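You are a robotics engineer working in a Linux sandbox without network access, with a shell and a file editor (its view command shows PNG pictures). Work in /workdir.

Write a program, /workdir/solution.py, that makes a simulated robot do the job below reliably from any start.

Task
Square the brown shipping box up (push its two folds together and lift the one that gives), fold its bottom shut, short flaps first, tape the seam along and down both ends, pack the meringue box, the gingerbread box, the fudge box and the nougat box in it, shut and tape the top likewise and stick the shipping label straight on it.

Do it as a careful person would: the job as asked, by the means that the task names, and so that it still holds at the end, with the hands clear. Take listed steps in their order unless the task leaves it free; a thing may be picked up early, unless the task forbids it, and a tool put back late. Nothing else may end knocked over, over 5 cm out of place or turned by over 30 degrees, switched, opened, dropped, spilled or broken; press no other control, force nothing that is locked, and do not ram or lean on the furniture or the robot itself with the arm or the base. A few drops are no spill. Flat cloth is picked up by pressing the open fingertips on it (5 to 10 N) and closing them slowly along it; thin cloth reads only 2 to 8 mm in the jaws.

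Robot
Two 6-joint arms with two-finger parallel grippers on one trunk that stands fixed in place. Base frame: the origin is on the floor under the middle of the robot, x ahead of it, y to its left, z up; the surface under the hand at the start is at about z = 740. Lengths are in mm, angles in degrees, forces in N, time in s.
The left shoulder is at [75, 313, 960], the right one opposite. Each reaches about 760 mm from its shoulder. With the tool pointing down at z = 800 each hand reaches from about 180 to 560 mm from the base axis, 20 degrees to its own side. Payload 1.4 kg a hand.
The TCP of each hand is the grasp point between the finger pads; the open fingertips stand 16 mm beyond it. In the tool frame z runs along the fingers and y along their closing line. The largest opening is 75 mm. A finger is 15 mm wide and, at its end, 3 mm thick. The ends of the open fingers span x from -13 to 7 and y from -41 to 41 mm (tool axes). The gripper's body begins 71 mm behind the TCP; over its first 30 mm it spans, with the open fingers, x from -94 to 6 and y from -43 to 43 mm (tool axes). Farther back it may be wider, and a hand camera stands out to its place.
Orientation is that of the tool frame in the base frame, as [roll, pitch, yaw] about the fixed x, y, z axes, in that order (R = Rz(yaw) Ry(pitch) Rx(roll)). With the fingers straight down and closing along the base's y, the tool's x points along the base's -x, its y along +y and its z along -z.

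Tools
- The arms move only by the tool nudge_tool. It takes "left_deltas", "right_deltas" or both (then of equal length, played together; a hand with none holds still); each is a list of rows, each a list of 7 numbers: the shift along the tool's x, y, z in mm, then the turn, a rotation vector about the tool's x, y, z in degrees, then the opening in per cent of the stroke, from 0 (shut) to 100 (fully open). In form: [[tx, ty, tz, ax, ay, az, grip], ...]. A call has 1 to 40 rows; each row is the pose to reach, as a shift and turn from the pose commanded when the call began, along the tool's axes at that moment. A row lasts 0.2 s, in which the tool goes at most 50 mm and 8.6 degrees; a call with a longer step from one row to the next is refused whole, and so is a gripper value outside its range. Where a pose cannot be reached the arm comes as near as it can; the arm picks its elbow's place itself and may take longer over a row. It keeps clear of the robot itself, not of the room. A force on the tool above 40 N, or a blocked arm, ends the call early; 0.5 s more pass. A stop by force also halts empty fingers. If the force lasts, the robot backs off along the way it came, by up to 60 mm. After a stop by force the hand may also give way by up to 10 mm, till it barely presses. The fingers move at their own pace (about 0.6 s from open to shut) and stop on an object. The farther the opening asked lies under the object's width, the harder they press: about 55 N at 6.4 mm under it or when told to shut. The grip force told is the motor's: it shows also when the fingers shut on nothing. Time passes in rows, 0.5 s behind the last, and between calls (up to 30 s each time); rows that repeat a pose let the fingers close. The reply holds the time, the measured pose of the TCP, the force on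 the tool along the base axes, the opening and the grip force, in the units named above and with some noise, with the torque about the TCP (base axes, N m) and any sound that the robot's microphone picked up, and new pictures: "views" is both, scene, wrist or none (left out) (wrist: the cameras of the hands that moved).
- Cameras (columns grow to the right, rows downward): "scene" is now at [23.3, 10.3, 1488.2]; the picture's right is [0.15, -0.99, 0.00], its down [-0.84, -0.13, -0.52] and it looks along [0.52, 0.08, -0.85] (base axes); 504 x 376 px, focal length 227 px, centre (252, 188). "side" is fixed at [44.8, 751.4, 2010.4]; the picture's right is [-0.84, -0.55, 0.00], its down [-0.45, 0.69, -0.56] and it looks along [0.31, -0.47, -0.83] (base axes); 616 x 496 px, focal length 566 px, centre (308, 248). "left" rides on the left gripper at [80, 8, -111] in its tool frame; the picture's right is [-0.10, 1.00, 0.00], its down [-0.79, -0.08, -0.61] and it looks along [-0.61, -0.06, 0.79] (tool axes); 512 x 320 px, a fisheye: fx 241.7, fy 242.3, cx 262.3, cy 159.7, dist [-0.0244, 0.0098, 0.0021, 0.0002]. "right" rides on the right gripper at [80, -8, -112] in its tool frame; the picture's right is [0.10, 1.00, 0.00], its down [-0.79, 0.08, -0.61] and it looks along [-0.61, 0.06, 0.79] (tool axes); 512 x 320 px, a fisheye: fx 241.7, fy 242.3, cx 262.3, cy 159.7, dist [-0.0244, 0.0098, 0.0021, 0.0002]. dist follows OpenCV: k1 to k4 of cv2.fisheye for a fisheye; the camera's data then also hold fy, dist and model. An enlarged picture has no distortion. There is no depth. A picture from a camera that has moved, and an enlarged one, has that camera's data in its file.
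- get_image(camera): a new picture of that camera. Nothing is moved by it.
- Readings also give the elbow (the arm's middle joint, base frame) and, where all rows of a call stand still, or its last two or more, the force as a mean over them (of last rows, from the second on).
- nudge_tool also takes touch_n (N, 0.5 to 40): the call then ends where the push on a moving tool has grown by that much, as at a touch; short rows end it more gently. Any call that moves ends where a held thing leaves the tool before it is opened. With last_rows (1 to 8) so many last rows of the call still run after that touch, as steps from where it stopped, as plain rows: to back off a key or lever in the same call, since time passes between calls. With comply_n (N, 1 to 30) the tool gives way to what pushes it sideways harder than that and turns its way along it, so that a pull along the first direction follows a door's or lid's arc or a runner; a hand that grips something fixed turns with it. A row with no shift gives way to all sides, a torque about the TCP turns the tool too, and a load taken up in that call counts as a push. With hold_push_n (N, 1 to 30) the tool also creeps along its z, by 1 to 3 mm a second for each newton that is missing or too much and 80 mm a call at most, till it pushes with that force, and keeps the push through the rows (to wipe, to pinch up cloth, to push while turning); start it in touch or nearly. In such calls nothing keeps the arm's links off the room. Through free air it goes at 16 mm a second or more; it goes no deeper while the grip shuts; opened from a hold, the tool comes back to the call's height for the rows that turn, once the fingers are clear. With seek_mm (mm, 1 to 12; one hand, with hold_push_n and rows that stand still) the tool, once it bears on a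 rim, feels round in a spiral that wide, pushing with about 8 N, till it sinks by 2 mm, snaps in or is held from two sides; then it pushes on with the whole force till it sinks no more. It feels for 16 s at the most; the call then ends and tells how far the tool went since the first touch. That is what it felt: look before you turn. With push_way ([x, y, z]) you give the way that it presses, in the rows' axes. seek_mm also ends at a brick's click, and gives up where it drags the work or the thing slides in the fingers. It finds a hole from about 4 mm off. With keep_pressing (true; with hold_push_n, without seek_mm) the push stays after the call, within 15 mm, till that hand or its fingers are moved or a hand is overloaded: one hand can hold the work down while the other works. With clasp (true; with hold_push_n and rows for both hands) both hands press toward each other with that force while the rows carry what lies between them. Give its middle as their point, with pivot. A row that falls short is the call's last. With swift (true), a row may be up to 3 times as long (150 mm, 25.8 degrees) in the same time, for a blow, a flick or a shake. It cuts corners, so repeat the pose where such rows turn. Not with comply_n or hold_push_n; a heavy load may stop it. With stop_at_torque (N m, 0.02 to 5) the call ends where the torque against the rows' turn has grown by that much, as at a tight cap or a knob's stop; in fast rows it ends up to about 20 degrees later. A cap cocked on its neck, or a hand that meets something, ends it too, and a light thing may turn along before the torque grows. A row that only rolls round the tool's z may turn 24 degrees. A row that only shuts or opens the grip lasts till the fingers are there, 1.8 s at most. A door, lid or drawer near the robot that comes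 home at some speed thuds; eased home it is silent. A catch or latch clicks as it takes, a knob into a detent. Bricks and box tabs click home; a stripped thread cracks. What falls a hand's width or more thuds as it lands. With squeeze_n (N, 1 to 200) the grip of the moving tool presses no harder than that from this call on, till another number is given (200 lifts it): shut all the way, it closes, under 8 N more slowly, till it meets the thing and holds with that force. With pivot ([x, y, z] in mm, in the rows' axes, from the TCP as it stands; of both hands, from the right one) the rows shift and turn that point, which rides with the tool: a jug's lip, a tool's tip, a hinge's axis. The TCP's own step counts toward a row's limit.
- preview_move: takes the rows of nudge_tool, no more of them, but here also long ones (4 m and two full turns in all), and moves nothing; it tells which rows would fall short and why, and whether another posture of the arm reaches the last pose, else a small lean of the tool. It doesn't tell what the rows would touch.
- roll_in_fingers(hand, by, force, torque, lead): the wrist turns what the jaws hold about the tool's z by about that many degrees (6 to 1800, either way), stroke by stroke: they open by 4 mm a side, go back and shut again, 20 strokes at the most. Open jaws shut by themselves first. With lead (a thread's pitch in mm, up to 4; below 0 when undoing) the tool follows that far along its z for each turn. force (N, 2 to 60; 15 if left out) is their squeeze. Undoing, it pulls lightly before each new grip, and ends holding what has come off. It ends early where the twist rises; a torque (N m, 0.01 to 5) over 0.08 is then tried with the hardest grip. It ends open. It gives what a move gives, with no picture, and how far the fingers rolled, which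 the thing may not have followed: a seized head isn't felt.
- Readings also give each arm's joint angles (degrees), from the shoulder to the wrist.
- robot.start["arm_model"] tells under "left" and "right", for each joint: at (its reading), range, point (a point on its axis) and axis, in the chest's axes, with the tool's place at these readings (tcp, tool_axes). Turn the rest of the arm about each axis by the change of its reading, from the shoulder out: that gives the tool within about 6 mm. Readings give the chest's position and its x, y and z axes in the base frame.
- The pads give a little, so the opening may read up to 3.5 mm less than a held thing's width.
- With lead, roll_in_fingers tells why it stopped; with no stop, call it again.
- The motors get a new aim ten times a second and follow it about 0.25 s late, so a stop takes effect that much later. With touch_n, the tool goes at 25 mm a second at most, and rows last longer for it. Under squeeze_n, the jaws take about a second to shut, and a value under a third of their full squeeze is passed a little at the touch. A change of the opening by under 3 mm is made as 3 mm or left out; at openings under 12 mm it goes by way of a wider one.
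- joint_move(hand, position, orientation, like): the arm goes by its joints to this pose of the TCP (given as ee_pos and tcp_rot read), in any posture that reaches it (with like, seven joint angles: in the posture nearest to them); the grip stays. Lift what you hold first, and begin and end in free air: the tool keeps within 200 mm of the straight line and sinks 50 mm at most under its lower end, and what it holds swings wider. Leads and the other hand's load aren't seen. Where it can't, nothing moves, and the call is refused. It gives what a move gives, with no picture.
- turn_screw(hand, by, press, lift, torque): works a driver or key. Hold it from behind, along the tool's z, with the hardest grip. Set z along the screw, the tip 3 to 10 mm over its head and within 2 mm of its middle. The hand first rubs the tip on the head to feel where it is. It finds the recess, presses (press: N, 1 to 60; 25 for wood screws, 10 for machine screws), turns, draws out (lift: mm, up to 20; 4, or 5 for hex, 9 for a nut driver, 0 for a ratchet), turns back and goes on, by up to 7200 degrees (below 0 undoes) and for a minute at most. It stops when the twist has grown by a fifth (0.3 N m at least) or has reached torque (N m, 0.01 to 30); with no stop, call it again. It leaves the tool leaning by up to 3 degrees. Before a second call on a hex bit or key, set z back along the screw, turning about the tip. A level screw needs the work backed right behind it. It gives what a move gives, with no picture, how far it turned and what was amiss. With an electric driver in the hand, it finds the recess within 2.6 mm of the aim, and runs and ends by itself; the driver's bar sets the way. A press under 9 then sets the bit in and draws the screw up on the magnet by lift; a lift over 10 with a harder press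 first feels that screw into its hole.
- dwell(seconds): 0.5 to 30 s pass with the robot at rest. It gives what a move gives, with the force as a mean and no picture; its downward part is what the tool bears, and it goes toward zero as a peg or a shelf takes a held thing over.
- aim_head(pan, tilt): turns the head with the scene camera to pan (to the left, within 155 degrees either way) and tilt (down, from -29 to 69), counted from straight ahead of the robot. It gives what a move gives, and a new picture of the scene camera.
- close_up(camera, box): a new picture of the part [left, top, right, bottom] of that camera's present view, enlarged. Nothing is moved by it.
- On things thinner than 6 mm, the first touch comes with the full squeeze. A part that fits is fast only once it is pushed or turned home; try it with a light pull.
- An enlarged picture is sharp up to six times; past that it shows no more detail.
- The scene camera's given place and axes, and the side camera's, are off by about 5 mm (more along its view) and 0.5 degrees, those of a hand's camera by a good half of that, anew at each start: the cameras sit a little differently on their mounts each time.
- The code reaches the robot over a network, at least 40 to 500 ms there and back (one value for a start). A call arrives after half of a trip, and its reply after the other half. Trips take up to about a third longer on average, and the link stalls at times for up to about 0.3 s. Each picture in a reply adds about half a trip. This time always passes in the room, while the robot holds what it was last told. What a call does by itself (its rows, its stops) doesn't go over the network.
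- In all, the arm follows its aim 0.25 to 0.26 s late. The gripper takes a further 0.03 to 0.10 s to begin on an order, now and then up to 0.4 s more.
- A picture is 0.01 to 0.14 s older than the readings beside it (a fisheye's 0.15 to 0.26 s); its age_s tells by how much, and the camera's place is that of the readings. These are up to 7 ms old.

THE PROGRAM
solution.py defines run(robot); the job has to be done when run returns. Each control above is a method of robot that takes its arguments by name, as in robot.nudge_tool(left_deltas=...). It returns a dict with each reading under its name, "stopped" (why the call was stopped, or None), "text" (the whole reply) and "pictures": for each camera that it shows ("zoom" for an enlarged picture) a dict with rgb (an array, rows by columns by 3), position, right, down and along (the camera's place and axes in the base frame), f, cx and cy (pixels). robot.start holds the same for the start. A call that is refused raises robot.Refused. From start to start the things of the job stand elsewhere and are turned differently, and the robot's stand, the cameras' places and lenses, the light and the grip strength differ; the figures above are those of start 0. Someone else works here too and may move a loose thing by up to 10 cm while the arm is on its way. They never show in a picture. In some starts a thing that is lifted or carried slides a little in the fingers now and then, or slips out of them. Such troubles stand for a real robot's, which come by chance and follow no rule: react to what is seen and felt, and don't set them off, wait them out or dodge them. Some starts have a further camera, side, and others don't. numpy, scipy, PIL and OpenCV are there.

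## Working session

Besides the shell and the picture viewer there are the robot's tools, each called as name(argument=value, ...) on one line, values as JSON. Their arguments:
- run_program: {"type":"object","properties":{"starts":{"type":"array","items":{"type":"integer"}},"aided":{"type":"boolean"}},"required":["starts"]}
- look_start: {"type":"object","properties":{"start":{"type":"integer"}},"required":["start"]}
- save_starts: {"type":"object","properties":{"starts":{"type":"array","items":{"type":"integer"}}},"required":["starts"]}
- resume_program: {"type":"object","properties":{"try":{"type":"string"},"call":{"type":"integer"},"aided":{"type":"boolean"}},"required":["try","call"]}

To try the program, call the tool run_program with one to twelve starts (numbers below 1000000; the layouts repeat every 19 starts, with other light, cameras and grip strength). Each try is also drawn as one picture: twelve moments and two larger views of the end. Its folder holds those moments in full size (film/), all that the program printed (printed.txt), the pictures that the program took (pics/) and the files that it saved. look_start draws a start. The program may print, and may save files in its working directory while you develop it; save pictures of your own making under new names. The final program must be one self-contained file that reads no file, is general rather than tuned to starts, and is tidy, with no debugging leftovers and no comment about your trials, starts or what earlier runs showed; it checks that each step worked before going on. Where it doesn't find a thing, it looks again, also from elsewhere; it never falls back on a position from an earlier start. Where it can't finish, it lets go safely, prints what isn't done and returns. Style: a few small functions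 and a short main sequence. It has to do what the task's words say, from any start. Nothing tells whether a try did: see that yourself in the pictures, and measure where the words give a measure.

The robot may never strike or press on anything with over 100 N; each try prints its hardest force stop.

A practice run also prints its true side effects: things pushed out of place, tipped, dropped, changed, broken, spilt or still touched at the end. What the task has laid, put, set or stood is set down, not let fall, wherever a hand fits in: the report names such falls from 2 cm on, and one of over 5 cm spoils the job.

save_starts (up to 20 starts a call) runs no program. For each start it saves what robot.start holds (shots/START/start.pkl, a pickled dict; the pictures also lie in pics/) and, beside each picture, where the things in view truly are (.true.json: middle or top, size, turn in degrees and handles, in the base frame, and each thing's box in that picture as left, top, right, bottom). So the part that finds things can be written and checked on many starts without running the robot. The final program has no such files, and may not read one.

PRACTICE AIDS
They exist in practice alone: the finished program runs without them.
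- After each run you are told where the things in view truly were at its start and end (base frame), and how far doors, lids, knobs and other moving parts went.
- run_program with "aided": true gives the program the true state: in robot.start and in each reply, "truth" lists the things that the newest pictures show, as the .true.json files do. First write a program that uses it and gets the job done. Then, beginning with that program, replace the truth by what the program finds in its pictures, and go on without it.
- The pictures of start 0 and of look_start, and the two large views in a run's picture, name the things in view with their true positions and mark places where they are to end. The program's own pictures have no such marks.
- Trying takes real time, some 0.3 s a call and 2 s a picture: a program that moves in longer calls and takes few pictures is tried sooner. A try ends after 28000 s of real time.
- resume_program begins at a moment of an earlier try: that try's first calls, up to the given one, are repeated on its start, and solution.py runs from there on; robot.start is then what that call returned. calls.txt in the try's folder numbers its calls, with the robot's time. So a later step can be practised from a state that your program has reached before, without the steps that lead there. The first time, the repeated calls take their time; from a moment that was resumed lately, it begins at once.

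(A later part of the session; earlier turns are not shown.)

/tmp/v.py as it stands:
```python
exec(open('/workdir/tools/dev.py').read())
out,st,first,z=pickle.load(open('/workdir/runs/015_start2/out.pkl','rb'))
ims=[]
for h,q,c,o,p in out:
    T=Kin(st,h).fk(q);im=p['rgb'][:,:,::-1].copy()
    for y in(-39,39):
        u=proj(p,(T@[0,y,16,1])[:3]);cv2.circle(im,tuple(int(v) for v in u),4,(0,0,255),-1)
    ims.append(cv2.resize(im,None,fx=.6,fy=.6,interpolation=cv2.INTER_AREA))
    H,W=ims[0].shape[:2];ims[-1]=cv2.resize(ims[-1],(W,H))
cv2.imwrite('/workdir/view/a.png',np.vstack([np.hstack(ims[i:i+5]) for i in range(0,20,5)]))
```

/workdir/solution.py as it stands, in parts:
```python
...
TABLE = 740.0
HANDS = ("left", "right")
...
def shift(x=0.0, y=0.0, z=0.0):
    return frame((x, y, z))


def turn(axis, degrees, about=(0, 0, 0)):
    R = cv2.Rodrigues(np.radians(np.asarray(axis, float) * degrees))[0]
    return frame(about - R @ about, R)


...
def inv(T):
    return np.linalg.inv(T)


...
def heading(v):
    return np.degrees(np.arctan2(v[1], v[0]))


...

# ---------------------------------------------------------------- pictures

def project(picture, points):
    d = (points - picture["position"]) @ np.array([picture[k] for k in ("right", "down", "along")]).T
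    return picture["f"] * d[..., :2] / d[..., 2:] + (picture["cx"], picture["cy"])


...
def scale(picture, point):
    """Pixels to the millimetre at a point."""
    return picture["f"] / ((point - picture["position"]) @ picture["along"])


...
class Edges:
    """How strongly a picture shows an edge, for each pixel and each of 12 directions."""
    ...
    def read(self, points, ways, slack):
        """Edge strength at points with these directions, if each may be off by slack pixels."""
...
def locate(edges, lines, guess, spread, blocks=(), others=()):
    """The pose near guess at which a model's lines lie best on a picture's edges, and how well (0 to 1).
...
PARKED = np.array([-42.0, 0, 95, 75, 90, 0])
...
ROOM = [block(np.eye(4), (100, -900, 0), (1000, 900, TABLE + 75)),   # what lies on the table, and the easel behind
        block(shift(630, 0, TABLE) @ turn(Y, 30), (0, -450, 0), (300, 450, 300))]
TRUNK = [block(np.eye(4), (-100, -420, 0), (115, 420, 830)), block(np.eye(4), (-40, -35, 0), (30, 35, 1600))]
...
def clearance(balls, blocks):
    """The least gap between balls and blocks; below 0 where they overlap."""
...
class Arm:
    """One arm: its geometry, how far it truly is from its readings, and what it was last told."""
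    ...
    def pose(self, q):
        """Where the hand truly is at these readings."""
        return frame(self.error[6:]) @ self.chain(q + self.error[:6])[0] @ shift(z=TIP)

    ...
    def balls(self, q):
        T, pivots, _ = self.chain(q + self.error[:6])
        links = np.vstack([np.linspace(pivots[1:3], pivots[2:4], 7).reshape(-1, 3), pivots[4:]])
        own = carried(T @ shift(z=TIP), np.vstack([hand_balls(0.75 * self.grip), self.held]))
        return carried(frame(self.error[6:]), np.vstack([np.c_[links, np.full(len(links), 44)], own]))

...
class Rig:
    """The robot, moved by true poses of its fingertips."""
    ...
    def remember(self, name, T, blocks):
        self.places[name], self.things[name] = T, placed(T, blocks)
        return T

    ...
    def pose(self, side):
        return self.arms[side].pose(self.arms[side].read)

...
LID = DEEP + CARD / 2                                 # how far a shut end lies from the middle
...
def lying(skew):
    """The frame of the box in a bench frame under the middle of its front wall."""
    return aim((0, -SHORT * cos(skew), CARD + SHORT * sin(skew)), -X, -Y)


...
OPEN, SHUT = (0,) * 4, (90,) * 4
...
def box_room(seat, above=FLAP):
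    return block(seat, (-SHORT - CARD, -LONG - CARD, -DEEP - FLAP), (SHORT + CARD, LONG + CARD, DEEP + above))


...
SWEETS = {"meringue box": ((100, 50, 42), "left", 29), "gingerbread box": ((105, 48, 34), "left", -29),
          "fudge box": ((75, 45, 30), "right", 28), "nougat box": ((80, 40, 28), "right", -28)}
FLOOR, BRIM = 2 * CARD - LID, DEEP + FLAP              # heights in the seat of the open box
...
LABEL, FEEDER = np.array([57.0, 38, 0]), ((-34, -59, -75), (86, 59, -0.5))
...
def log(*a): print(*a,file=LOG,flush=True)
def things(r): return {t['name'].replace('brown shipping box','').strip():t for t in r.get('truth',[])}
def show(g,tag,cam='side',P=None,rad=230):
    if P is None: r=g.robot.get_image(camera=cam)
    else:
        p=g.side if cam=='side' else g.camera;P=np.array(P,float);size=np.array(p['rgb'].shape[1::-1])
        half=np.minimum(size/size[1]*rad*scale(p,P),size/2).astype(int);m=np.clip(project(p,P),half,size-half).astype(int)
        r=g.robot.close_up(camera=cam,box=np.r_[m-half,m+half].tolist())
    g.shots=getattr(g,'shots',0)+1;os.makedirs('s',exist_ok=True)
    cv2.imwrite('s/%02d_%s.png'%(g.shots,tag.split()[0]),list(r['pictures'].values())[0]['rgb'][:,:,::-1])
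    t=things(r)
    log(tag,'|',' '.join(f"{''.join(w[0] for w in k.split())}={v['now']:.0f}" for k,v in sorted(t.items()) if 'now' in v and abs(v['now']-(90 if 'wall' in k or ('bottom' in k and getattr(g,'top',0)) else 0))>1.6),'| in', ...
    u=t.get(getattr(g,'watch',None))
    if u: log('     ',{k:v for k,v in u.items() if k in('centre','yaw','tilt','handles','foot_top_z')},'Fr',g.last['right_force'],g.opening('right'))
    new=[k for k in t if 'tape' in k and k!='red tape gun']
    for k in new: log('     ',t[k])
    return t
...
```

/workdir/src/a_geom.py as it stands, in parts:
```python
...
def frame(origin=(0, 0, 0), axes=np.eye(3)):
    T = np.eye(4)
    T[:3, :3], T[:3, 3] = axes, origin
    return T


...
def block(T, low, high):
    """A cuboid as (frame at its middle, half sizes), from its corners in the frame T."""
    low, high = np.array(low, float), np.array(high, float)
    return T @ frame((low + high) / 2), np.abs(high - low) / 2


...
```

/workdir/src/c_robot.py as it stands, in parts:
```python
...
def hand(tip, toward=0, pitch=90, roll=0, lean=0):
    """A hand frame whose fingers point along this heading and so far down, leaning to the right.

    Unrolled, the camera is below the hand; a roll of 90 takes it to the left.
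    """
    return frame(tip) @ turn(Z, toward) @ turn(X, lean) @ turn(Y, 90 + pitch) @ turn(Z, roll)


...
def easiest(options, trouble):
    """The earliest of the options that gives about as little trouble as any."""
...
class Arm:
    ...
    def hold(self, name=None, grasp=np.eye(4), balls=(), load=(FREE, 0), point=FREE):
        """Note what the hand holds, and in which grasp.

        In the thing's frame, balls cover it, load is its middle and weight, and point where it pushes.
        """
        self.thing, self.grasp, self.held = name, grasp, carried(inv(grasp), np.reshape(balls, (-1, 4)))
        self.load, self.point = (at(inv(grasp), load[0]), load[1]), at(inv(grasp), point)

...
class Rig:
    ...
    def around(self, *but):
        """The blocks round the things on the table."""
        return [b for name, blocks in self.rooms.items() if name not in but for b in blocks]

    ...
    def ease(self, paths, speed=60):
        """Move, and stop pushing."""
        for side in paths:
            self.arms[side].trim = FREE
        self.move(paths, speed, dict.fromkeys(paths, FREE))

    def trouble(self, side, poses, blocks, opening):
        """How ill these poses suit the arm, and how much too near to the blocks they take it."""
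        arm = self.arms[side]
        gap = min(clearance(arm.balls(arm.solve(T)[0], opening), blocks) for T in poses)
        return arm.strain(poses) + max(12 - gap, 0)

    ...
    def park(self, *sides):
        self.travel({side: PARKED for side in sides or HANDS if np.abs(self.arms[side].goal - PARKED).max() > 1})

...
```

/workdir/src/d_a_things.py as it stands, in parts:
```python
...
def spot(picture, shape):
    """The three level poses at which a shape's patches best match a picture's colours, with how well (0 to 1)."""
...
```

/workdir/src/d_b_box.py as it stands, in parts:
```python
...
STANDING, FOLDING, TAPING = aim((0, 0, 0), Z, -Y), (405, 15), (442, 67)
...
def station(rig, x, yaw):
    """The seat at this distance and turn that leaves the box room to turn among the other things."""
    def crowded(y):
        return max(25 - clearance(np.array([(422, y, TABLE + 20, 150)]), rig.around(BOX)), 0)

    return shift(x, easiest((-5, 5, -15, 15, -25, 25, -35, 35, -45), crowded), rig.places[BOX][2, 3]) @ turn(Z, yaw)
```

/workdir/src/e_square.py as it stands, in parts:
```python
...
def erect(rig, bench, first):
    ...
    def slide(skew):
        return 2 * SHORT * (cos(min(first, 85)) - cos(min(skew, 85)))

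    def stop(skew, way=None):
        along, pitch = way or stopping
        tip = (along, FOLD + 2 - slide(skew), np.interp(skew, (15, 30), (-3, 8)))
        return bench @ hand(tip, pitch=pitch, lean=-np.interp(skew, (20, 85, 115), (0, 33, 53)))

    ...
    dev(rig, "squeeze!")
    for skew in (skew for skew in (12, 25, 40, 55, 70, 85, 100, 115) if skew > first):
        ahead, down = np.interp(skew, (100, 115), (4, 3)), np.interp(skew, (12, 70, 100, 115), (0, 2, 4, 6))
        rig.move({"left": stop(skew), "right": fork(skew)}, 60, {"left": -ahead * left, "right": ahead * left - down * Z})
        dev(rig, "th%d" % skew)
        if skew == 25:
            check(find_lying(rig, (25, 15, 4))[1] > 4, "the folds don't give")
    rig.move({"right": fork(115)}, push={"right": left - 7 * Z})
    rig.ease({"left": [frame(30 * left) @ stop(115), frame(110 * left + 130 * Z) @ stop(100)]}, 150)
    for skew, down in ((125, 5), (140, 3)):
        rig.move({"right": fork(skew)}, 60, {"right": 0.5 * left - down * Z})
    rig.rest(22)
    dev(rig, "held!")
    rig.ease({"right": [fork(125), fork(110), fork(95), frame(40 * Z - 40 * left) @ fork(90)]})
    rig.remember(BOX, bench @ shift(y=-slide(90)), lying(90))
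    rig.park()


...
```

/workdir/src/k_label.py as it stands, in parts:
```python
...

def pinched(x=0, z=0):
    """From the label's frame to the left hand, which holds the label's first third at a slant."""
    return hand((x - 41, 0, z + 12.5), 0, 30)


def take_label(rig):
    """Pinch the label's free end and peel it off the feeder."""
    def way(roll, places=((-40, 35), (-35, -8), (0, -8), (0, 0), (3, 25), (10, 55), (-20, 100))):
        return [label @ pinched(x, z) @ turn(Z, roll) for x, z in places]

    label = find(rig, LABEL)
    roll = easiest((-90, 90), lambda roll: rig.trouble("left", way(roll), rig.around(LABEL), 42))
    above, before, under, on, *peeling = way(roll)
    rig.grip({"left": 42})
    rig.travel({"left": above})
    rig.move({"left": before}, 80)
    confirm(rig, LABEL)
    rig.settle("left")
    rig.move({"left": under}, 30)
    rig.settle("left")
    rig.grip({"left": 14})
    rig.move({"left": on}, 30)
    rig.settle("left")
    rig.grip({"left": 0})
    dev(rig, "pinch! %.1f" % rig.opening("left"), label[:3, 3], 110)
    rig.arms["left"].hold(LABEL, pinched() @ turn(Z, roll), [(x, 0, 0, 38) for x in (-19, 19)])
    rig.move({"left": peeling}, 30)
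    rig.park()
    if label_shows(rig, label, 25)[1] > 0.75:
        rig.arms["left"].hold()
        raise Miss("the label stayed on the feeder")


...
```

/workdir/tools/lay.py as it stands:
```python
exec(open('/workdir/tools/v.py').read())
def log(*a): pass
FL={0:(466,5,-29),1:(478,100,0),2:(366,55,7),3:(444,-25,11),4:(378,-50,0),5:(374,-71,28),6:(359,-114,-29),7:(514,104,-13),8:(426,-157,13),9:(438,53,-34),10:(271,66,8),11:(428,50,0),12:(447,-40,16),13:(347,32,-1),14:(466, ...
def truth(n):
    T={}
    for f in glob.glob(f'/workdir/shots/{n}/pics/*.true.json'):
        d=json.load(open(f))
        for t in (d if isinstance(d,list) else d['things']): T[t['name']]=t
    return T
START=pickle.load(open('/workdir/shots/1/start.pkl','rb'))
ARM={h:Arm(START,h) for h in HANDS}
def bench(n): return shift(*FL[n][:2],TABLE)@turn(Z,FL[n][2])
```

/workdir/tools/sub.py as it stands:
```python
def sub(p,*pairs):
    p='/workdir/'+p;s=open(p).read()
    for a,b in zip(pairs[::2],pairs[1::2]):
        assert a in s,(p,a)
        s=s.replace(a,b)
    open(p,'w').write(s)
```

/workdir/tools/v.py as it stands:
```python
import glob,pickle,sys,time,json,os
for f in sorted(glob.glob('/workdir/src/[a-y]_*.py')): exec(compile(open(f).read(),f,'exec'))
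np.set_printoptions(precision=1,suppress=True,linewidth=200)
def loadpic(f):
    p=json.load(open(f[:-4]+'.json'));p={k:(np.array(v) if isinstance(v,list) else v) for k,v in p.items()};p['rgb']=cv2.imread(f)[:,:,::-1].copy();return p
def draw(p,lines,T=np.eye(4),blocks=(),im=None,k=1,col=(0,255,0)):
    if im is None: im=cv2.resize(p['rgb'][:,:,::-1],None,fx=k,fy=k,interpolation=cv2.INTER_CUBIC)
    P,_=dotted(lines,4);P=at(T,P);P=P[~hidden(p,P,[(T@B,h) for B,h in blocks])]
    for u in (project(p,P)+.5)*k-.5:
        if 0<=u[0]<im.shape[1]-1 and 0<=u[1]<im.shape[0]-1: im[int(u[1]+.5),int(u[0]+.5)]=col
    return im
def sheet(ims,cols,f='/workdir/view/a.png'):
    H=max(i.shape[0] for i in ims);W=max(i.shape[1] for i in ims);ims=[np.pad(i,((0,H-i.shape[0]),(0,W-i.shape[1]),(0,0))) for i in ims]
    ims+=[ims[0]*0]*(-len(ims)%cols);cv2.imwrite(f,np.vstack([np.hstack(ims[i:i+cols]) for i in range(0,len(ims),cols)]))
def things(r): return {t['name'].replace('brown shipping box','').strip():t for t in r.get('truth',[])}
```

```bash
cd /workdir && cp exp/dev.py src_0/dev_old.py && cat > exp/dev.py <<'E'

# ---- dev helpers
import pickle,os,time as _time
np.set_printoptions(precision=1,suppress=True,linewidth=200)
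LOG=open('log.txt','w');ALL=set();CUR=[''];NOPIC=[False]
def log(*a): print(*a,file=LOG,flush=True)
def things(r): return {t['name'].replace('brown shipping box','').strip():t for t in r.get('truth',[])}
class Counted:
    def __init__(s,robot,n=0): s._r,s.n,s.start,s.Refused=robot,n,robot.start,robot.Refused
    def __getattr__(s,k):
        f=getattr(s._r,k)
        def g(**a):
            s.n+=1;r=f(**a)
            for l in r['text'].splitlines():
                if 'heard' in l and 'rip' not in l: log('  #%d'%s.n,l)
            return r
        return g
def dev(g,tag,P=None,rad=240):
    if NOPIC[0] or not('!' in tag or CUR[0] in ALL): return
    if P is None: P=g.places[BOX][:3,3]*(1,1,0)+(0,0,850)
    p=g.side or g.camera;P=np.array(P,float);size=np.array(p['rgb'].shape[1::-1])
    half=np.minimum(size/size[1]*rad*scale(p,P),size/2).astype(int);m=np.clip(project(p,P),half,size-half).astype(int)
    r=g.robot.close_up(camera='side' if g.side else 'scene',box=np.r_[m-half,m+half].tolist())
    os.makedirs('s',exist_ok=True);im=r['pictures']['zoom']['rgb'][:,:,::-1].copy()
    cv2.putText(im,'%d %s'%(g.robot.n,tag),(4,22),0,.7,(0,255,255),2);cv2.imwrite('s/%04d.png'%g.robot.n,im)
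    t=things(r)
    log('#%d'%g.robot.n,tag,'|',' '.join(f"{''.join(w[0] for w in k.split())}={v['now']:.0f}" for k,v in sorted(t.items()) if 'now' in v and abs(v['now'])>1.6),'| in',t.get('inside',{}).get('top'),t.get('inside',{}).get('yaw'),'| tips',g.pose('left')[:3,3],g.pose('right')[:3,3])
def save(g,name):
    os.makedirs('ck',exist_ok=True)
    pickle.dump(({n:(dict((k,tuple(s)) for k,s in v.items()) if n=='shapes' else v) for n,v in vars(g).items() if n not in('robot','arms')},{h:vars(a) for h,a in g.arms.items()},g.robot.n),open(f'ck/{name}.pkl','wb'))
def load(robot,path):
    G,A,n=pickle.load(open(path,'rb'))
    g=Rig.__new__(Rig);vars(g).update(G);g.robot=Counted(robot,n);g.arms={};g.shapes={k:Shape(*s) for k,s in g.shapes.items()}
    for h in A: g.arms[h]=Arm.__new__(Arm);vars(g.arms[h]).update(A[h])
    return g
UN=[0]
def unreach(*a):
    UN[0]+=1
    if UN[0]<4 or UN[0]%20==0: log('UNREACH',UN[0],*a)
_attempt,_Rig,_steps=attempt,Rig.__init__,list(STEPS)
def attempt(g,step,*a):
    i=next((i for i,s in enumerate(_steps) if s[1:]==(step,*a) and i>getattr(g,'done',-1)),None);CUR[0]=step.__name__;UN[0]=0
    if i is not None: save(g,'%02d'%i)
    log('==',i,step.__name__,'call',g.robot.n,'t=%.0f'%g.last['time'],_time.strftime('%H:%M'))
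    r=_attempt(g,step,*a)
    if i is not None: g.done=i
    if i==len(_steps)-1 and not r: log('ALL DONE t=%.0f'%g.last['time'],_time.strftime('%H:%M'))
    return r
_withdraw=Rig.withdraw
def withdraw(g): dev(g,'miss!');_withdraw(g)
Rig.withdraw=withdraw
_run=run
def run(robot):
    global STEPS
    if RESUME:
        g=load(robot,'/workdir/runs/%s/ck/%02d.pkl'%RESUME);STEPS=_steps[RESUME[1]:LAST+1];Rig.__init__=lambda s,r:vars(s).update(vars(g))
    else:
        STEPS=_steps[:LAST+1];robot=Counted(robot)
        def init(s,r): _Rig(s,r);s.side=r.start['pictures'].get('side')
        Rig.__init__=init
    _run(robot)
RESUME,LAST=None,99
E
cat > mk.sh <<'E'
#!/bin/bash
# mk.sh ['python lines'] : dev build
cd /workdir; cat src/[a-y]_*.py exp/dev.py > solution.py; echo "$1" >> solution.py; python3 -m py_compile solution.py
E
cat > tools/dry.py <<'E'
exec(open('/workdir/tools/lay.py').read())
import collections,inspect
GUNS={6:(389,-410,18),7:(387,-248,20),8:(486,-410,-6),9:(413,-232,-4),12:(420,-330,0),17:(505,-290,0)}
for n in range(114,124):
    s,r,z,w,q=pickle.load(open(f'/workdir/runs/085_start{n}/out.pkl','rb'))
    if n%19 in GUNS:
        G=locate(Edges(z[2]),SHAPES[GUN].lines,spot(z[2],SHAPES[GUN])[0][0],(8,8,0,0,0,8),SHAPES[GUN].solids)[0];GUNS[n%19]=(*G[:2,3],heading(G[:3,0]))
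def layout(n):
    T=truth(n);L={}
    for k in SWEETS: L[k]=shift(*T[k]['centre'][:2],TABLE)@turn(Z,T[k]['yaw'])
    L[LABEL]=shift(*T[LABEL]['centre'])@turn(Z,T[LABEL]['yaw']+90)
    g=GUNS.get(n) or (*T['red tape gun']['handles'][0][:2],T['red tape gun']['yaw'])
    L[GUN]=shift(*g[:2],TABLE+29)@turn(Z,g[2]);return L
def dev(*a): pass
def unreach(*a): pass
def check(*a): pass
def confirm(*a): pass
def find(rig,name): return rig.places[name]
def find_lying(rig,skews):
    if skews==SKEWS: return rig.places[BOX],(90 if rig.erected else 3)
    if skews[0]==25: rig.erected=True
    return rig.places[BOX],skews[0]
def find_box(rig,upper,lower,flaps=()):
    S=rig.places[BOX]@shift(z=TABLE+(LID if lower==SHUT else BRIM)-rig.places[BOX][2,3])
    return rig.remember(BOX,S,None,[box_room(upper)]),upper
def see_gun(rig,side): return rig.pose(side)@inv(rig.arms[side].grasp)
def tape_gaps(*a): return 0
def label_shows(rig,g,s): return g,0.7
class Dry(Rig):
    def __init__(s,n):
        s.robot=type('R',(),{'start':START});Rig.__init__(s,s.robot);s.erected=False;s.worst={};s.step='';s.notes=[]
        for a in s.arms.values(): a.read=a.goal=a.told=PARKED.copy()
        for k,T in layout(n).items(): s.remember(k,T,SHAPES[k])
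        s.remember(BOX,bench(n),lying(3))
    def rest(s,*a): pass
    def settle(s,*a): pass
    def grip(s,o,squeeze=0):
        for h,v in o.items(): s.arms[h].grip=v/.75
    def bad(s,k,v,lim):
        if v<lim:
            f=[f for f in inspect.stack(0) if 'src/' in f.filename and 'c_robot' not in f.filename][0]
            key=(s.step,k)
            if v<s.worst.get(key,(99,))[0]: s.worst[key]=(v,f'{f.function}:{f.lineno}')
    def play(s,commands,**o):
        for i in range(len(next(iter(commands.values())))):
            for h in commands: s.arms[h].read=QS[h].pop(0)
            B={h:a.balls(a.read) for h,a in s.arms.items()}
            for h in commands:
                a=s.arms[h];b=B[h]
                for k,bl in s.rooms.items():
                    if k not in(BOX,a.thing,s.target) or 0: s.bad(h[0]+'-'+k[:3],clearance(b,bl),6)
                s.bad(h[0]+'-easel',clearance(b,ROOM[1:]),0)
                s.bad(h[0]+'-trunk',clearance(b[13:],TRUNK),5)
                s.bad(h[0]+'-limit',np.minimum(a.read-a.limits[0],a.limits[1]-a.read).min(),2)
                s.bad(h[0]+'-table',(b[:,2]-b[:,3]).min()-TABLE,-12)
            l,r=(B[h][:len(B[h])-len(s.arms[h].held)] for h in HANDS)
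            s.bad('arms',(np.linalg.norm(l[:,None,:3]-r[:,:3],axis=2)-l[:,3:]-r[:,3]).min(),10)
        for h in commands: s.arms[h].told=commands[h][-1]
QS={h:[] for h in HANDS};RIG=[None]
_cmd,_solve=Arm.command,Arm.solve
def command(a,q):
    QS['left' if a is RIG[0].arms['left'] else 'right'].append(q);return _cmd(a,q)
Arm.command=command
def unreach(side,miss,*q):
    RIG[0].bad(side[0]+'-reach',-(q[1] if miss=='travel' else miss),-1)
def log(*a):
    if a[0]=='easiest' and a[-1]>12: RIG[0].notes.append((RIG[0].step,*a[2:]))
def dry(n,steps):
    g=RIG[0]=Dry(n)
    for i,(name,step,*a) in enumerate(STEPS):
        if i<3 or i>max(steps): continue
        g.step='%d%s'%(i,step.__name__[:6]);g.target={pack:a and a[0],stick_label:LABEL,tape:GUN,put_gun:GUN}.get(step)
        if i in steps: step(g,*a)
        else:
            if step==square_up: g.remember(BOX,g.places[BOX]@shift(y=-146),lying(90))
            elif step==pack: g.rooms.pop(a[0])
            elif step!=put_gun: g.remember(BOX,station(g,*(TAPING if step in(fold_long,tape,turn_over) else FOLDING)),None,[box_room()])
    return g
if __name__=='__main__' and len(sys.argv)>1:
    for n in eval(sys.argv[1]):
        g=dry(n,eval(sys.argv[2]) if len(sys.argv)>2 else range(30))
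        print(n,'; '.join(f'{s} {k} {v:.0f} {w}' for (s,k),(v,w) in g.worst.items()),g.notes or '',flush=True)
E
time python3 tools/dry.py '[1]'
```

```text
1 3square l-table -15 feel:16; 7tape r-easel -2 lift_gun:66; 7tape r-table -26 lift_gun:66; 8put_gu r-table -31 put_gun:94; 8put_gu r-easel -5 put_gun:94; 16tape r-easel -2 lift_gun:66; 16tape r-table -26 lift_gun:66; 17put_gu r-table -31 put_gun:94; 17put_gu r-easel -5 put_gun:94 /workdir/src/c_robot.py:156: RuntimeWarning: divide by zero encountered in scalar divide
  return push * min(1, most / np.linalg.norm(push))

real	0m7.571s
user	0m7.270s
sys	0m0.435s
```

```bash
cd /workdir && python3 - <<'E'
exec(open('tools/sub.py').read())
sub('src/c_robot.py','most / np.linalg.norm(push))','most / (np.linalg.norm(push) + 1e-9))')
sub('tools/dry.py',"s.bad(h[0]+'-table',(b[:,2]-b[:,3]).min()-TABLE,-12)","s.bad(h[0]+'-table',(b[:,2]-b[:,3])[:len(b)-len(a.held)].min()-TABLE,-16)",
"s.bad(h[0]+'-easel',clearance(b,ROOM[1:]),0)","s.bad(h[0]+'-easel',clearance(b,[block(shift(EASEL,0,TABLE)@turn(Y,30),(0,-450,0),(300,450,300))]),0)",
"def layout(n):","EASEL=670\ndef layout(n):")
E
(python3 tools/dry.py 'range(0,10)' > /tmp/d0 2>&1 & python3 tools/dry.py 'range(10,19)' > /tmp/d1 2>&1; wait); cat /tmp/d0 /tmp/d1 | sed 's/np.float64//g'
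```

```text
0 3square l-reach -38 erect:94; 3square l-limit 0 erect:94; 7tape r-easel -32 lift_gun:66; 8put_gu r-easel -34 put_gun:94; 16tape r-easel -32 lift_gun:66; 17put_gu r-easel -34 put_gun:94 
1  
2  
3 3square r-limit 0 erect:99 
4  
5 3square r-tap 5 erect:83 
6 16tape r-limit 1 roll:57 [('4stand_', 65, (13.7))]
7 3square l-reach -27 erect:94; 3square l-shi -2 erect:94; 3square l-limit 0 erect:94 
8 3square r-limit 2 erect:99; 7tape r-easel -19 lift_gun:66; 8put_gu r-easel -21 put_gun:94; 16tape r-easel -19 lift_gun:66; 17put_gu r-easel -21 put_gun:94 
9 3square l-reach -31 erect:94; 3square l-limit 0 erect:94 [('4stand_', 65, (12.2))]
10 4stand_ l-limit 1 upend:23 [('4stand_', 65, (18.5))]
11  
12 18stick_ l-limit 0 take_label:18 [('18stick_', -90, (24.4))]
13  
14 3square r-tap -1 erect:83 [('3square', [35, 70, 14], (15.1)), ('8put_gu', '', (19.3))]
15  
16 3square l-reach -3 erect:79; 3square l-shi -5 erect:94 
17 7tape r-easel -66 lift_gun:66; 8put_gu r-easel -69 put_gun:94; 16tape r-easel -66 lift_gun:66; 17put_gu r-easel -69 put_gun:94 
18  
```

```bash
cd /workdir && python3 - <<'E'
exec(open('tools/sub.py').read())
sub('src/e_square.py','''    rig.ease({"left": [frame(30 * left) @ stop(115), frame(110 * left + 130 * Z) @ stop(100)]}, 150)
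''','''    rig.ease({"left": [stop(115) @ shift(z=-10), shift(z=20) @ stop(115) @ shift(z=-60)]}, 100)
    rig.remember(BOX, bench @ shift(y=-slide(90)), lying(115))
    rig.park("left")
''','''    rig.remember(BOX, bench @ shift(y=-slide(90)), lying(90))
''','''    rig.remember(BOX, rig.places[BOX], lying(90))
''')
sub('src/k_label.py','''def pinched(x=0, z=0):
    """From the label's frame to the left hand, which holds the label's first third at a slant."""
    return hand((x - 41, 0, z + 12.5), 0, 30)


''','','''    def way(roll, places=((-40, 35), (-35, -8), (0, -8), (0, 0), (3, 25), (10, 55), (-20, 100))):
        return [label @ pinched(x, z) @ turn(Z, roll) for x, z in places]

    label = find(rig, LABEL)
    roll = easiest((-90, 90), lambda roll: rig.trouble("left", way(roll), rig.around(LABEL), 42))
    above, before, under, on, *peeling = way(roll)
''','''    def way(grasp):
        places = (-40, 35), (-35, -8), (0, -8), (0, 0), (3, 25), (10, 55), (-20, 100)
        return [label @ shift(x, 0, z) @ grasp for x, z in places]

    label = find(rig, LABEL)
    grasps = [hand((-41, 0, 12.5), 0, 30, roll) @ turn(Y, veer) for veer in (0, -15, 15, -30, 30) for roll in (-90, 90)]
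    grasp = easiest(grasps, lambda grasp: rig.trouble("left", way(grasp) + [spot @ grasp], rig.around(LABEL, BOX), 42))
    above, before, under, on, *peeling = way(grasp)
''','hold(LABEL, pinched() @ turn(Z, roll),','hold(LABEL, grasp,','def take_label(rig):','def take_label(rig, spot):',
'"""Pinch the label\'s free end and peel it off the feeder."""','"""Pinch the label\'s free end at a slant, in a grasp that also suits its spot, and peel it off the feeder."""',
'take_label(rig)\n','take_label(rig, rig.places[BOX] @ middle_of_half)\n')
E
python3 tools/dry.py '[0,6,7,9,12,16]' '[3,18]' | sed 's/np.float64//g'; ./mk.sh; cat > l.sh <<'E'
#!/bin/bash
# l.sh RUN [grep-pattern] : condensed log
cd /workdir; for d in runs/$1*; do echo "### $d"; grep -E "${2:-^==|MISS|STOP|UNREACH|heard|DONE|route}" $d/log.txt | cut -c1-${W:-200}; tail -n 6 $d/printed.txt | cut -c1-200; done
E
cat > m.sh <<'E'
#!/bin/bash
# m.sh RUN from to [cols height]: montage of dev shots between two call numbers
cd /workdir; d=$(ls -d runs/$1* | head -1); python3 tools/mont.py view/a.png ${4:-5} ${5:-300} $(for f in $d/s/*.png; do n=$((10#$(basename $f .png))); [ $n -ge $2 -a $n -le $3 ] && echo $f; done)
E
chmod +x m.sh
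```

```text
0 3square l-reach -7 erect:94; 3square l-limit 0 erect:94 
6  
7  
9 3square l-limit 2 erect:94 
12  
16 3square l-reach -3 erect:79; 3square l-shi 2 erect:83; 18stick_ arms -9 dab:49 
```

run_program(starts=[1,2,4,15], aided=true)

```text
start 1: the program ran to its end; ended at 534 s after 279 calls; force stops 0; side effects: order left bottom is still touched; order back bottom is still touched; picture: runs/086_start1/film.png
truly, at the start (base frame, mm): meringue box middle [409.0, 337.0, 761.0], turned -169.0 degrees; brown shipping box inside top [433.0, 180.0, 823.0], turned -90.0 degrees; gingerbread box middle [401.0, 509.0, 757.0], turned -46.0 degrees; fudge box middle [491.0, -370.0, 755.0], turned 93.0 degrees; nougat box middle [379.0, -408.0, 754.0], turned 130.0 degrees; shipping label middle [583.0, 400.0, 815.0], turned -90.0 degrees; short toadstool stem middle [448.0, -570.0, 777.0], turned -90.0 degrees; tall toadstool stem middle [498.0, -620.0, 788.0], turned -90.0 degrees; chocolate fir middle [548.0, -570.0, 795.0], turned -90.0 degrees; red tape gun middle [486.0, -204.0, 769.0], turned -2.0 degrees; short toadstool stem middle [448.0, -670.0, 777.0], turned -90.0 degrees; chocolate fir middle [548.0, -620.0, 795.0], turned -90.0 degrees; cake pillar middle [598.0, -570.0, 801.0], turned -90.0 degrees; drying block middle [523.0, -645.0, 754.0], turned -90.0 degrees; chocolate fir middle [548.0, -670.0, 795.0], turned -90.0 degrees; cake pillar middle [598.0, -620.0, 801.0], turned -90.0 degrees
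truly, at the end (base frame, mm): brown shipping box middle [284.0, 563.0, 939.0], turned -47.0 degrees; meringue box middle [409.0, 337.0, 761.0], turned -169.0 degrees; brown shipping box inside top [255.0, 514.0, 1012.0], turned -47.0 degrees; gingerbread box middle [401.0, 509.0, 757.0], turned -46.0 degrees; fudge box middle [491.0, -370.0, 755.0], turned 93.0 degrees; nougat box middle [379.0, -408.0, 754.0], turned 130.0 degrees; shipping label middle [583.0, 400.0, 815.0], turned -90.0 degrees; brown shipping box left bottom flap middle [193.0, 526.0, 981.0], turned to -7.6 degrees (shut 90.0, open 0.0); brown shipping box front bottom flap middle [216.0, 504.0, 926.0], turned to 0.2 degrees (shut 90.0, open 0.0); brown shipping box left wall middle [259.0, 582.0, 987.0], turned to 28.2 degrees (shut 90.0, open 0.0); brown shipping box back bottom flap middle [314.0, 382.0, 978.0], turned to -7.4 degrees (shut 90.0, open 0.0); brown shipping box back wall middle [381.0, 443.0, 985.0], turned to 151.8 degrees (shut 90.0, open 0.0); brown shipping box right bottom flap middle [341.0, 367.0, 924.0], turned to -0.0 degrees (shut 90.0, open 0.0); brown shipping box left top flap middle [325.0, 639.0, 999.0], turned to 0.0 degrees (shut 90.0, open 0.0); brown shipping box front top flap middle [353.0, 623.0, 951.0], turned to 0.0 degrees (shut 90.0, open 0.0); brown shipping box back top flap middle [450.0, 502.0, 997.0], turned to 0.0 degrees (shut 90.0, open 0.0)
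truly, parts that move: brown shipping box left bottom flap turns from 90 (shut) to 0 (open) degrees: 0 at the start, -7.6 to 0.4 on the way, -7.6 at the end; brown shipping box front bottom flap turns from 90 (shut) to 0 (open) degrees: 0 at the start, 0 to 0.2 on the way, 0.2 at the end; brown shipping box back wall turns from 90 (shut) to 0 (open) degrees: 178 at the start, 151.8 to 178 on the way, 151.8 at the end; brown shipping box back bottom flap turns from 90 (shut) to 0 (open) degrees: 0 at the start, -7.4 to 0.5 on the way, -7.4 at the end; brown shipping box right wall turns from 90 (shut) to 0 (open) degrees: 2 at the start, 2 to 28.2 on the way, 28.2 at the end; brown shipping box right bottom flap turns from 90 (shut) to 0 (open) degrees: -0 at the start, -0.1 to -0 on the way, -0 at the end; brown shipping box left wall turns from 90 (shut) to 0 (open) degrees: 2 at the start, 2 to 28.2 on the way, 28.2 at the end; brown shipping box back top flap turns from 90 (shut) to 0 (open) degrees: 0 at the start, 0 to 0 on the way, 0 at the end
Stopped, because the lying box can't be made out. Not done: square the box up; stand it bottom up; fold the bottom's short flaps; fold the bottom's long flaps; tape the bottom; put the tape gun back; turn the box over; pack the meringue box; pack the gingerbread box; pack the fudge box; pack the nougat box; fold the top's short flaps; fold the top's long flaps; tape the top; put the tape gun back; stick the label on

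start 2: the program ran to its end; ended at 313 s after 140 calls; force stops 0; side effects: none; picture: runs/086_start2/film.png
truly, at the start (base frame, mm): meringue box middle [299.0, 331.0, 761.0], turned 21.0 degrees; brown shipping box inside top [312.0, 129.0, 823.0], turned -83.0 degrees; gingerbread box middle [307.0, 452.0, 757.0], turned -174.0 degrees; fudge box middle [294.0, -393.0, 755.0], turned -6.0 degrees; nougat box middle [421.0, -422.0, 754.0], turned -126.0 degrees; shipping label middle [443.0, 361.0, 815.0], turned -109.0 degrees; label feeder middle [467.0, 353.0, 777.0], turned -109.0 degrees; brown shipping box left wall middle [352.0, 164.0, 748.0], turned to 2.0 degrees (shut 90.0, open 0.0); brown shipping box left top flap middle [439.0, 174.0, 748.0], turned to 0.0 degrees (shut 90.0, open 0.0); brown shipping box left bottom flap middle [266.0, 154.0, 748.0], turned to 0.0 degrees (shut 90.0, open 0.0); red tape gun middle [415.0, -233.0, 769.0], turned -13.0 degrees; short toadstool stem middle [348.0, -620.0, 777.0], turned -90.0 degrees; brown shipping box front top flap middle [447.0, 145.0, 742.0], turned to 0.0 degrees (shut 90.0, open 0.0); brown shipping box front bottom flap middle [265.0, 124.0, 742.0], turned to 0.0 degrees (shut 90.0, open 0.0); chocolate fir middle [448.0, -620.0, 795.0], turned -90.0 degrees; tall toadstool stem middle [398.0, -670.0, 788.0], turned -90.0 degrees
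truly, at the end (base frame, mm): brown shipping box middle [490.0, 1293.0, 23.0], turned 10.0 degrees; meringue box middle [299.0, 331.0, 761.0], turned 21.0 degrees; brown shipping box inside top [483.0, 1337.0, -58.0], turned 10.0 degrees; gingerbread box middle [307.0, 452.0, 757.0], turned -174.0 degrees; fudge box middle [294.0, -393.0, 755.0], turned -6.0 degrees; nougat box middle [421.0, -422.0, 754.0], turned -126.0 degrees; shipping label middle [443.0, 361.0, 815.0], turned -109.0 degrees; short toadstool stem middle [348.0, -620.0, 777.0], turned -90.0 degrees; chocolate fir middle [448.0, -620.0, 795.0], turned -90.0 degrees; tall toadstool stem middle [398.0, -670.0, 788.0], turned -90.0 degrees; label feeder middle [467.0, 353.0, 777.0], turned -109.0 degrees; short toadstool stem middle [348.0, -720.0, 777.0], turned -90.0 degrees; chocolate fir middle [448.0, -670.0, 795.0], turned -90.0 degrees; cake pillar middle [498.0, -620.0, 801.0], turned -90.0 degrees; cake pillar middle [498.0, -670.0, 801.0], turned -90.0 degrees; drying block middle [423.0, -695.0, 754.0], turned -90.0 degrees
truly, parts that move: brown shipping box left wall turns from 90 (shut) to 0 (open) degrees: 2 at the start, 2 to 29.8 on the way, 29.8 at the end; brown shipping box left top flap turns from 90 (shut) to 0 (open) degrees: 0 at the start, 0 to 0 on the way, 0 at the end; brown shipping box left bottom flap turns from 90 (shut) to 0 (open) degrees: 0 at the start, -6.1 to 0.2 on the way, -6.1 at the end; brown shipping box front top flap turns from 90 (shut) to 0 (open) degrees: 0 at the start, 0 to 0 on the way, 0 at the end; brown shipping box front bottom flap turns from 90 (shut) to 0 (open) degrees: 0 at the start, 0 to 0.2 on the way, 0.2 at the end; brown shipping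 box back top flap turns from 90 (shut) to 0 (open) degrees: 0 at the start, 0 to 0 on the way, 0 at the end; brown shipping box back wall turns from 90 (shut) to 0 (open) degrees: 178 at the start, 150.2 to 178 on the way, 150.2 at the end; brown shipping box right top flap turns from 90 (shut) to 0 (open) degrees: -0 at the start, -0 to -0 on the way, -0 at the end
Stopped, because the lying box can't be made out. Not done: square the box up; stand it bottom up; fold the bottom's short flaps; fold the bottom's long flaps; tape the bottom; put the tape gun back; turn the box over; pack the meringue box; pack the gingerbread box; pack the fudge box; pack the nougat box; fold the top's short flaps; fold the top's long flaps; tape the top; put the tape gun back; stick the label on

start 4: the program ran to its end; ended at 516 s after 356 calls; force stops 0; side effects: order left bottom is still touched; order back bottom is still touched; picture: runs/086_start4/film.png
truly, at the start (base frame, mm): meringue box middle [373.0, 403.0, 761.0], turned 19.0 degrees; brown shipping box inside top [333.0, 30.0, 823.0], turned -90.0 degrees; gingerbread box middle [250.0, 234.0, 757.0], turned 72.0 degrees; fudge box middle [271.0, -542.0, 755.0], turned 149.0 degrees; nougat box middle [382.0, -527.0, 754.0], turned -5.0 degrees; shipping label middle [483.0, 250.0, 815.0], turned -90.0 degrees; brown shipping box left bottom flap middle [291.0, 60.0, 748.0], turned to 0.0 degrees (shut 90.0, open 0.0); brown shipping box left wall middle [378.0, 60.0, 748.0], turned to 2.0 degrees (shut 90.0, open 0.0); brown shipping box front bottom flap middle [287.0, 30.0, 742.0], turned to 0.0 degrees (shut 90.0, open 0.0); short toadstool stem middle [348.0, -720.0, 777.0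], turned -90.0 degrees; red tape gun middle [387.0, -353.0, 769.0], turned -2.0 degrees; chocolate fir middle [448.0, -720.0, 795.0], turned -90.0 degrees; brown shipping box left top flap middle [465.0, 60.0, 748.0], turned to 0.0 degrees (shut 90.0, open 0.0); cake pillar middle [498.0, -720.0, 801.0], turned -90.0 degrees; label feeder middle [509.0, 250.0, 777.0], turned -90.0 degrees; tall toadstool stem middle [398.0, -770.0, 788.0], turned -90.0 degrees
truly, at the end (base frame, mm): brown shipping box middle [285.0, 558.0, 942.0], turned -48.0 degrees; meringue box middle [373.0, 403.0, 761.0], turned 19.0 degrees; brown shipping box inside top [256.0, 508.0, 1016.0], turned -48.0 degrees; gingerbread box middle [250.0, 234.0, 757.0], turned 73.0 degrees; fudge box middle [271.0, -542.0, 755.0], turned 149.0 degrees; nougat box middle [382.0, -527.0, 754.0], turned -5.0 degrees; shipping label middle [483.0, 250.0, 815.0], turned -90.0 degrees; brown shipping box left bottom flap middle [194.0, 520.0, 984.0], turned to -6.8 degrees (shut 90.0, open 0.0); brown shipping box front bottom flap middle [216.0, 498.0, 931.0], turned to 0.2 degrees (shut 90.0, open 0.0); brown shipping box left wall middle [261.0, 576.0, 990.0], turned to 27.2 degrees (shut 90.0, open 0.0); brown shipping box back bottom flap middle [315.0, 376.0, 979.0], turned to -7.4 degrees (shut 90.0, open 0.0); brown shipping box back wall middle [383.0, 436.0, 985.0], turned to 152.8 degrees (shut 90.0, open 0.0); brown shipping box right bottom flap middle [341.0, 361.0, 926.0], turned to 0.0 degrees (shut 90.0, open 0.0); brown shipping box left top flap middle [327.0, 633.0, 1001.0], turned to 0.0 degrees (shut 90.0, open 0.0); brown shipping box back top flap middle [451.0, 495.0, 997.0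], turned to 0.0 degrees (shut 90.0, open 0.0); red tape gun middle [387.0, -353.0, 769.0], turned -2.0 degrees
truly, parts that move: brown shipping box left bottom flap turns from 90 (shut) to 0 (open) degrees: 0 at the start, -6.8 to 0.4 on the way, -6.8 at the end; brown shipping box left wall turns from 90 (shut) to 0 (open) degrees: 2 at the start, 2 to 27.2 on the way, 27.2 at the end; brown shipping box front bottom flap turns from 90 (shut) to 0 (open) degrees: 0 at the start, 0 to 0.2 on the way, 0.2 at the end; brown shipping box left top flap turns from 90 (shut) to 0 (open) degrees: 0 at the start, 0 to 0 on the way, 0 at the end; brown shipping box right bottom flap turns from 90 (shut) to 0 (open) degrees: -0 at the start, -0.1 to 0.1 on the way, 0 at the end; brown shipping box front top flap turns from 90 (shut) to 0 (open) degrees: 0 at the start, 0 to 0 on the way, -0 at the end; brown shipping box back top flap turns from 90 (shut) to 0 (open) degrees: 0 at the start, 0 to 0 on the way, 0 at the end; brown shipping box back wall turns from 90 (shut) to 0 (open) degrees: 178 at the start, 152.8 to 178 on the way, 152.8 at the end
Stopped, because the lying box can't be made out. Not done: square the box up; stand it bottom up; fold the bottom's short flaps; fold the bottom's long flaps; tape the bottom; put the tape gun back; turn the box over; pack the meringue box; pack the gingerbread box; pack the fudge box; pack the nougat box; fold the top's short flaps; fold the top's long flaps; tape the top; put the tape gun back; stick the label on

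start 15: the program ran to its end; ended at 1877 s after 1098 calls; force stops 1, the hardest at 40 N; side effects: none; picture: runs/086_start15/film.png
truly, at the start (base frame, mm): brown shipping box middle [428.0, 130.0, 742.0], turned -90.0 degrees; meringue box middle [403.0, 489.0, 761.0], turned 167.0 degrees; brown shipping box inside top [383.0, 130.0, 823.0], turned -90.0 degrees; gingerbread box middle [440.0, 320.0, 757.0], turned 117.0 degrees; fudge box middle [385.0, -425.0, 755.0], turned 8.0 degrees; nougat box middle [541.0, -395.0, 754.0], turned 132.0 degrees; shipping label middle [533.0, 350.0, 815.0], turned -90.0 degrees; brown shipping box left bottom flap middle [341.0, 160.0, 748.0], turned to 0.0 degrees (shut 90.0, open 0.0); brown shipping box front bottom flap middle [337.0, 130.0, 742.0], turned to 0.0 degrees (shut 90.0, open 0.0); brown shipping box left wall middle [428.0, 160.0, 748.0], turned to 2.0 degrees (shut 90.0, open 0.0); brown shipping box left top flap middle [516.0, 160.0, 748.0], turned to 0.0 degrees (shut 90.0, open 0.0); short toadstool stem middle [398.0, -620.0, 777.0], turned -90.0 degrees; red tape gun middle [436.0, -254.0, 769.0], turned -2.0 degrees; brown shipping box front top flap middle [519.0, 130.0, 742.0], turned to 0.0 degrees (shut 90.0, open 0.0); label feeder middle [559.0, 350.0, 777.0], turned -90.0 degrees; brown shipping box back bottom flap middle [337.0, -30.0, 751.0], turned to 0.0 degrees (shut 90.0, open 0.0)
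truly, at the end (base frame, mm): brown shipping box middle [418.0, -99.0, 853.0], turned 68.0 degrees; meringue box middle [403.0, 489.0, 761.0], turned 167.0 degrees; brown shipping box inside top [490.0, -41.0, 856.0], turned 68.0 degrees; gingerbread box middle [440.0, 320.0, 757.0], turned 117.0 degrees; fudge box middle [385.0, -425.0, 755.0], turned 8.0 degrees; nougat box middle [541.0, -395.0, 754.0], turned 132.0 degrees; shipping label middle [533.0, 350.0, 815.0], turned -90.0 degrees; short toadstool stem middle [398.0, -620.0, 777.0], turned -90.0 degrees; tall toadstool stem middle [448.0, -670.0, 788.0], turned -90.0 degrees; chocolate fir middle [498.0, -620.0, 795.0], turned -90.0 degrees; short toadstool stem middle [398.0, -720.0, 777.0], turned -90.0 degrees; chocolate fir middle [498.0, -670.0, 795.0], turned -90.0 degrees; cake pillar middle [548.0, -620.0, 801.0], turned -90.0 degrees; red tape gun middle [432.0, -253.0, 769.0], turned -5.0 degrees; drying block middle [473.0, -695.0, 754.0], turned -90.0 degrees; chocolate fir middle [498.0, -720.0, 795.0], turned -90.0 degrees
truly, parts that move: brown shipping box left bottom flap turns from 90 (shut) to 0 (open) degrees: 0 at the start, -6.9 to 135.7 on the way, 89.8 at the end; brown shipping box front bottom flap turns from 90 (shut) to 0 (open) degrees: 0 at the start, -1.8 to 90.3 on the way, 90.1 at the end; brown shipping box left wall turns from 90 (shut) to 0 (open) degrees: 2 at the start, 2 to 135 on the way, 88.3 at the end; brown shipping box left top flap turns from 90 (shut) to 0 (open) degrees: 0 at the start, 0 to 0 on the way, 0 at the end; brown shipping box front top flap turns from 90 (shut) to 0 (open) degrees: 0 at the start, 0 to 9.7 on the way, 5.4 at the end; brown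 shipping box back bottom flap turns from 90 (shut) to 0 (open) degrees: 0 at the start, -6.8 to 90.3 on the way, 90 at the end; brown shipping box back wall turns from 90 (shut) to 0 (open) degrees: 178 at the start, 45 to 178 on the way, 91.7 at the end; brown shipping box back top flap turns from 90 (shut) to 0 (open) degrees: 0 at the start, -1.9 to 3.4 on the way, 0.1 at the end
Stopped, because the standing box can't be made out. Not done: turn the box over; pack the meringue box; pack the gingerbread box; pack the fudge box; pack the nougat box; fold the top's short flaps; fold the top's long flaps; tape the top; put the tape gun back; stick the label on
```

```bash
cd /workdir; ./l.sh 086
```

```text
### runs/086_start1
== 0 look_round call 0 t=0 13:59
== 1 calibrate call 16 t=6 14:00
== 2 calibrate call 48 t=86 14:01
== 3 square_up call 80 t=150 14:02
MISS square_up the folds don't give
MISS square_up the fingers find no slot in the flat box
MISS square_up the lying box can't be made out
MISS square_up the lying box can't be made out
== None withdraw call 278 t=508 14:06
Stopped, because the lying box can't be made out. Not done: square the box up; stand it bottom up; fold the bottom's short flaps; fold the bottom's long flaps; tape the bottom; put the tape gun back; 
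### runs/086_start15
== 0 look_round call 0 t=0 13:59
== 1 calibrate call 16 t=5 14:00
== 2 calibrate call 48 t=71 14:01
== 3 square_up call 80 t=125 14:01
STOP stopped in row 4 (left hand): the force on the tool passed its limit at 40 N (the readings are from after the stop); the commanded pose is now the measured one []
MISS square_up stopped in row 4 (left hand): the force on the tool passed its limit at 40 N (the readings are from after the stop); the commanded pose is now the measured one
UNREACH 1 right 0 [17.6 35.5 46.4 89.1 74.7 19.5]
UNREACH 2 right 0 [17.6 37.6 40.1 93.4 74.7 19.5]
MISS square_up the fingers find no slot in the flat box
MISS square_up the fingers find no slot in the flat box
== 4 stand_up call 412 t=645 14:08
== 5 fold_short call 439 t=699 14:09
== 6 fold_long call 469 t=762 14:10
MISS fold_long the fingers missed the flap
MISS fold_long the fingers missed the flap
route left 8 (0, 25) 17.050173936042526 106.62882713770631
== 7 tape call 628 t=1083 14:15
  #757 heard: snap
  #769 heard: snap
route right 11 (0, 29) 14.020649472106555 99.14537995163207
UNREACH 1 right travel [32.4 66.9 13.6 14.9 29.   5.7] 36.54425365272414
UNREACH 2 right 2 [32.5 63.2 22.9  9.3 29.1  5.7]
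UNREACH 3 right 2 [34.  62.5 23.3  9.4 30.6  5.9]
UNREACH 20 right 14 [33.9 64.6 13.6 17.  30.5  5.9]
  #985 heard: snap
== 8 put_gun call 1000 t=1686 14:27
== 9 turn_over call 1057 t=1791 14:29
STOP None ["left hand out of reach, approached as far as the arm can: row 4 (row 4: the arm would meet the robot's body; short by 17.0 mm and 0.0 degrees)"]
STOP None ["left hand out of reach, approached as far as the arm can: row 1 (row 1: the arm would meet the robot's body; short by 3.0 mm and 0.0 degrees)"]
STOP None ["left hand out of reach, approached as far as the arm can: row 1 (row 1: the arm would meet the robot's body; short by 7.0 mm and 0.0 degrees)"]
MISS turn_over the standing box can't be made out
MISS turn_over the standing box can't be made out
MISS turn_over the standing box can't be made out
MISS turn_over the standing box can't be made out
== None withdraw call 1097 t=1846 14:30
Stopped, because the standing box can't be made out. Not done: turn the box over; pack the meringue box; pack the gingerbread box; pack the fudge box; pack the nougat box; fold the top's short flaps; 
### runs/086_start2
== 0 look_round call 0 t=0 13:59
== 1 calibrate call 16 t=6 14:00
== 2 calibrate call 48 t=85 14:01
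== 3 square_up call 80 t=149 14:02
MISS square_up the lying box can't be made out
MISS square_up the lying box can't be made out
MISS square_up the lying box can't be made out
MISS square_up the lying box can't be made out
== None withdraw call 139 t=261 14:04
Stopped, because the lying box can't be made out. Not done: square the box up; stand it bottom up; fold the bottom's short flaps; fold the bottom's long flaps; tape the bottom; put the tape gun back; 
### runs/086_start4
== 0 look_round call 0 t=0 13:59
== 1 calibrate call 16 t=6 14:00
== 2 calibrate call 48 t=69 14:01
== 3 square_up call 80 t=122 14:01
MISS square_up the fingers find no slot in the flat box
MISS square_up the fingers find no slot in the flat box
MISS square_up the fingers find no slot in the flat box
MISS square_up the lying box can't be made out
== None withdraw call 355 t=507 14:06
Stopped, because the lying box can't be made out. Not done: square the box up; stand it bottom up; fold the bottom's short flaps; fold the bottom's long flaps; tape the bottom; put the tape gun back; 
```

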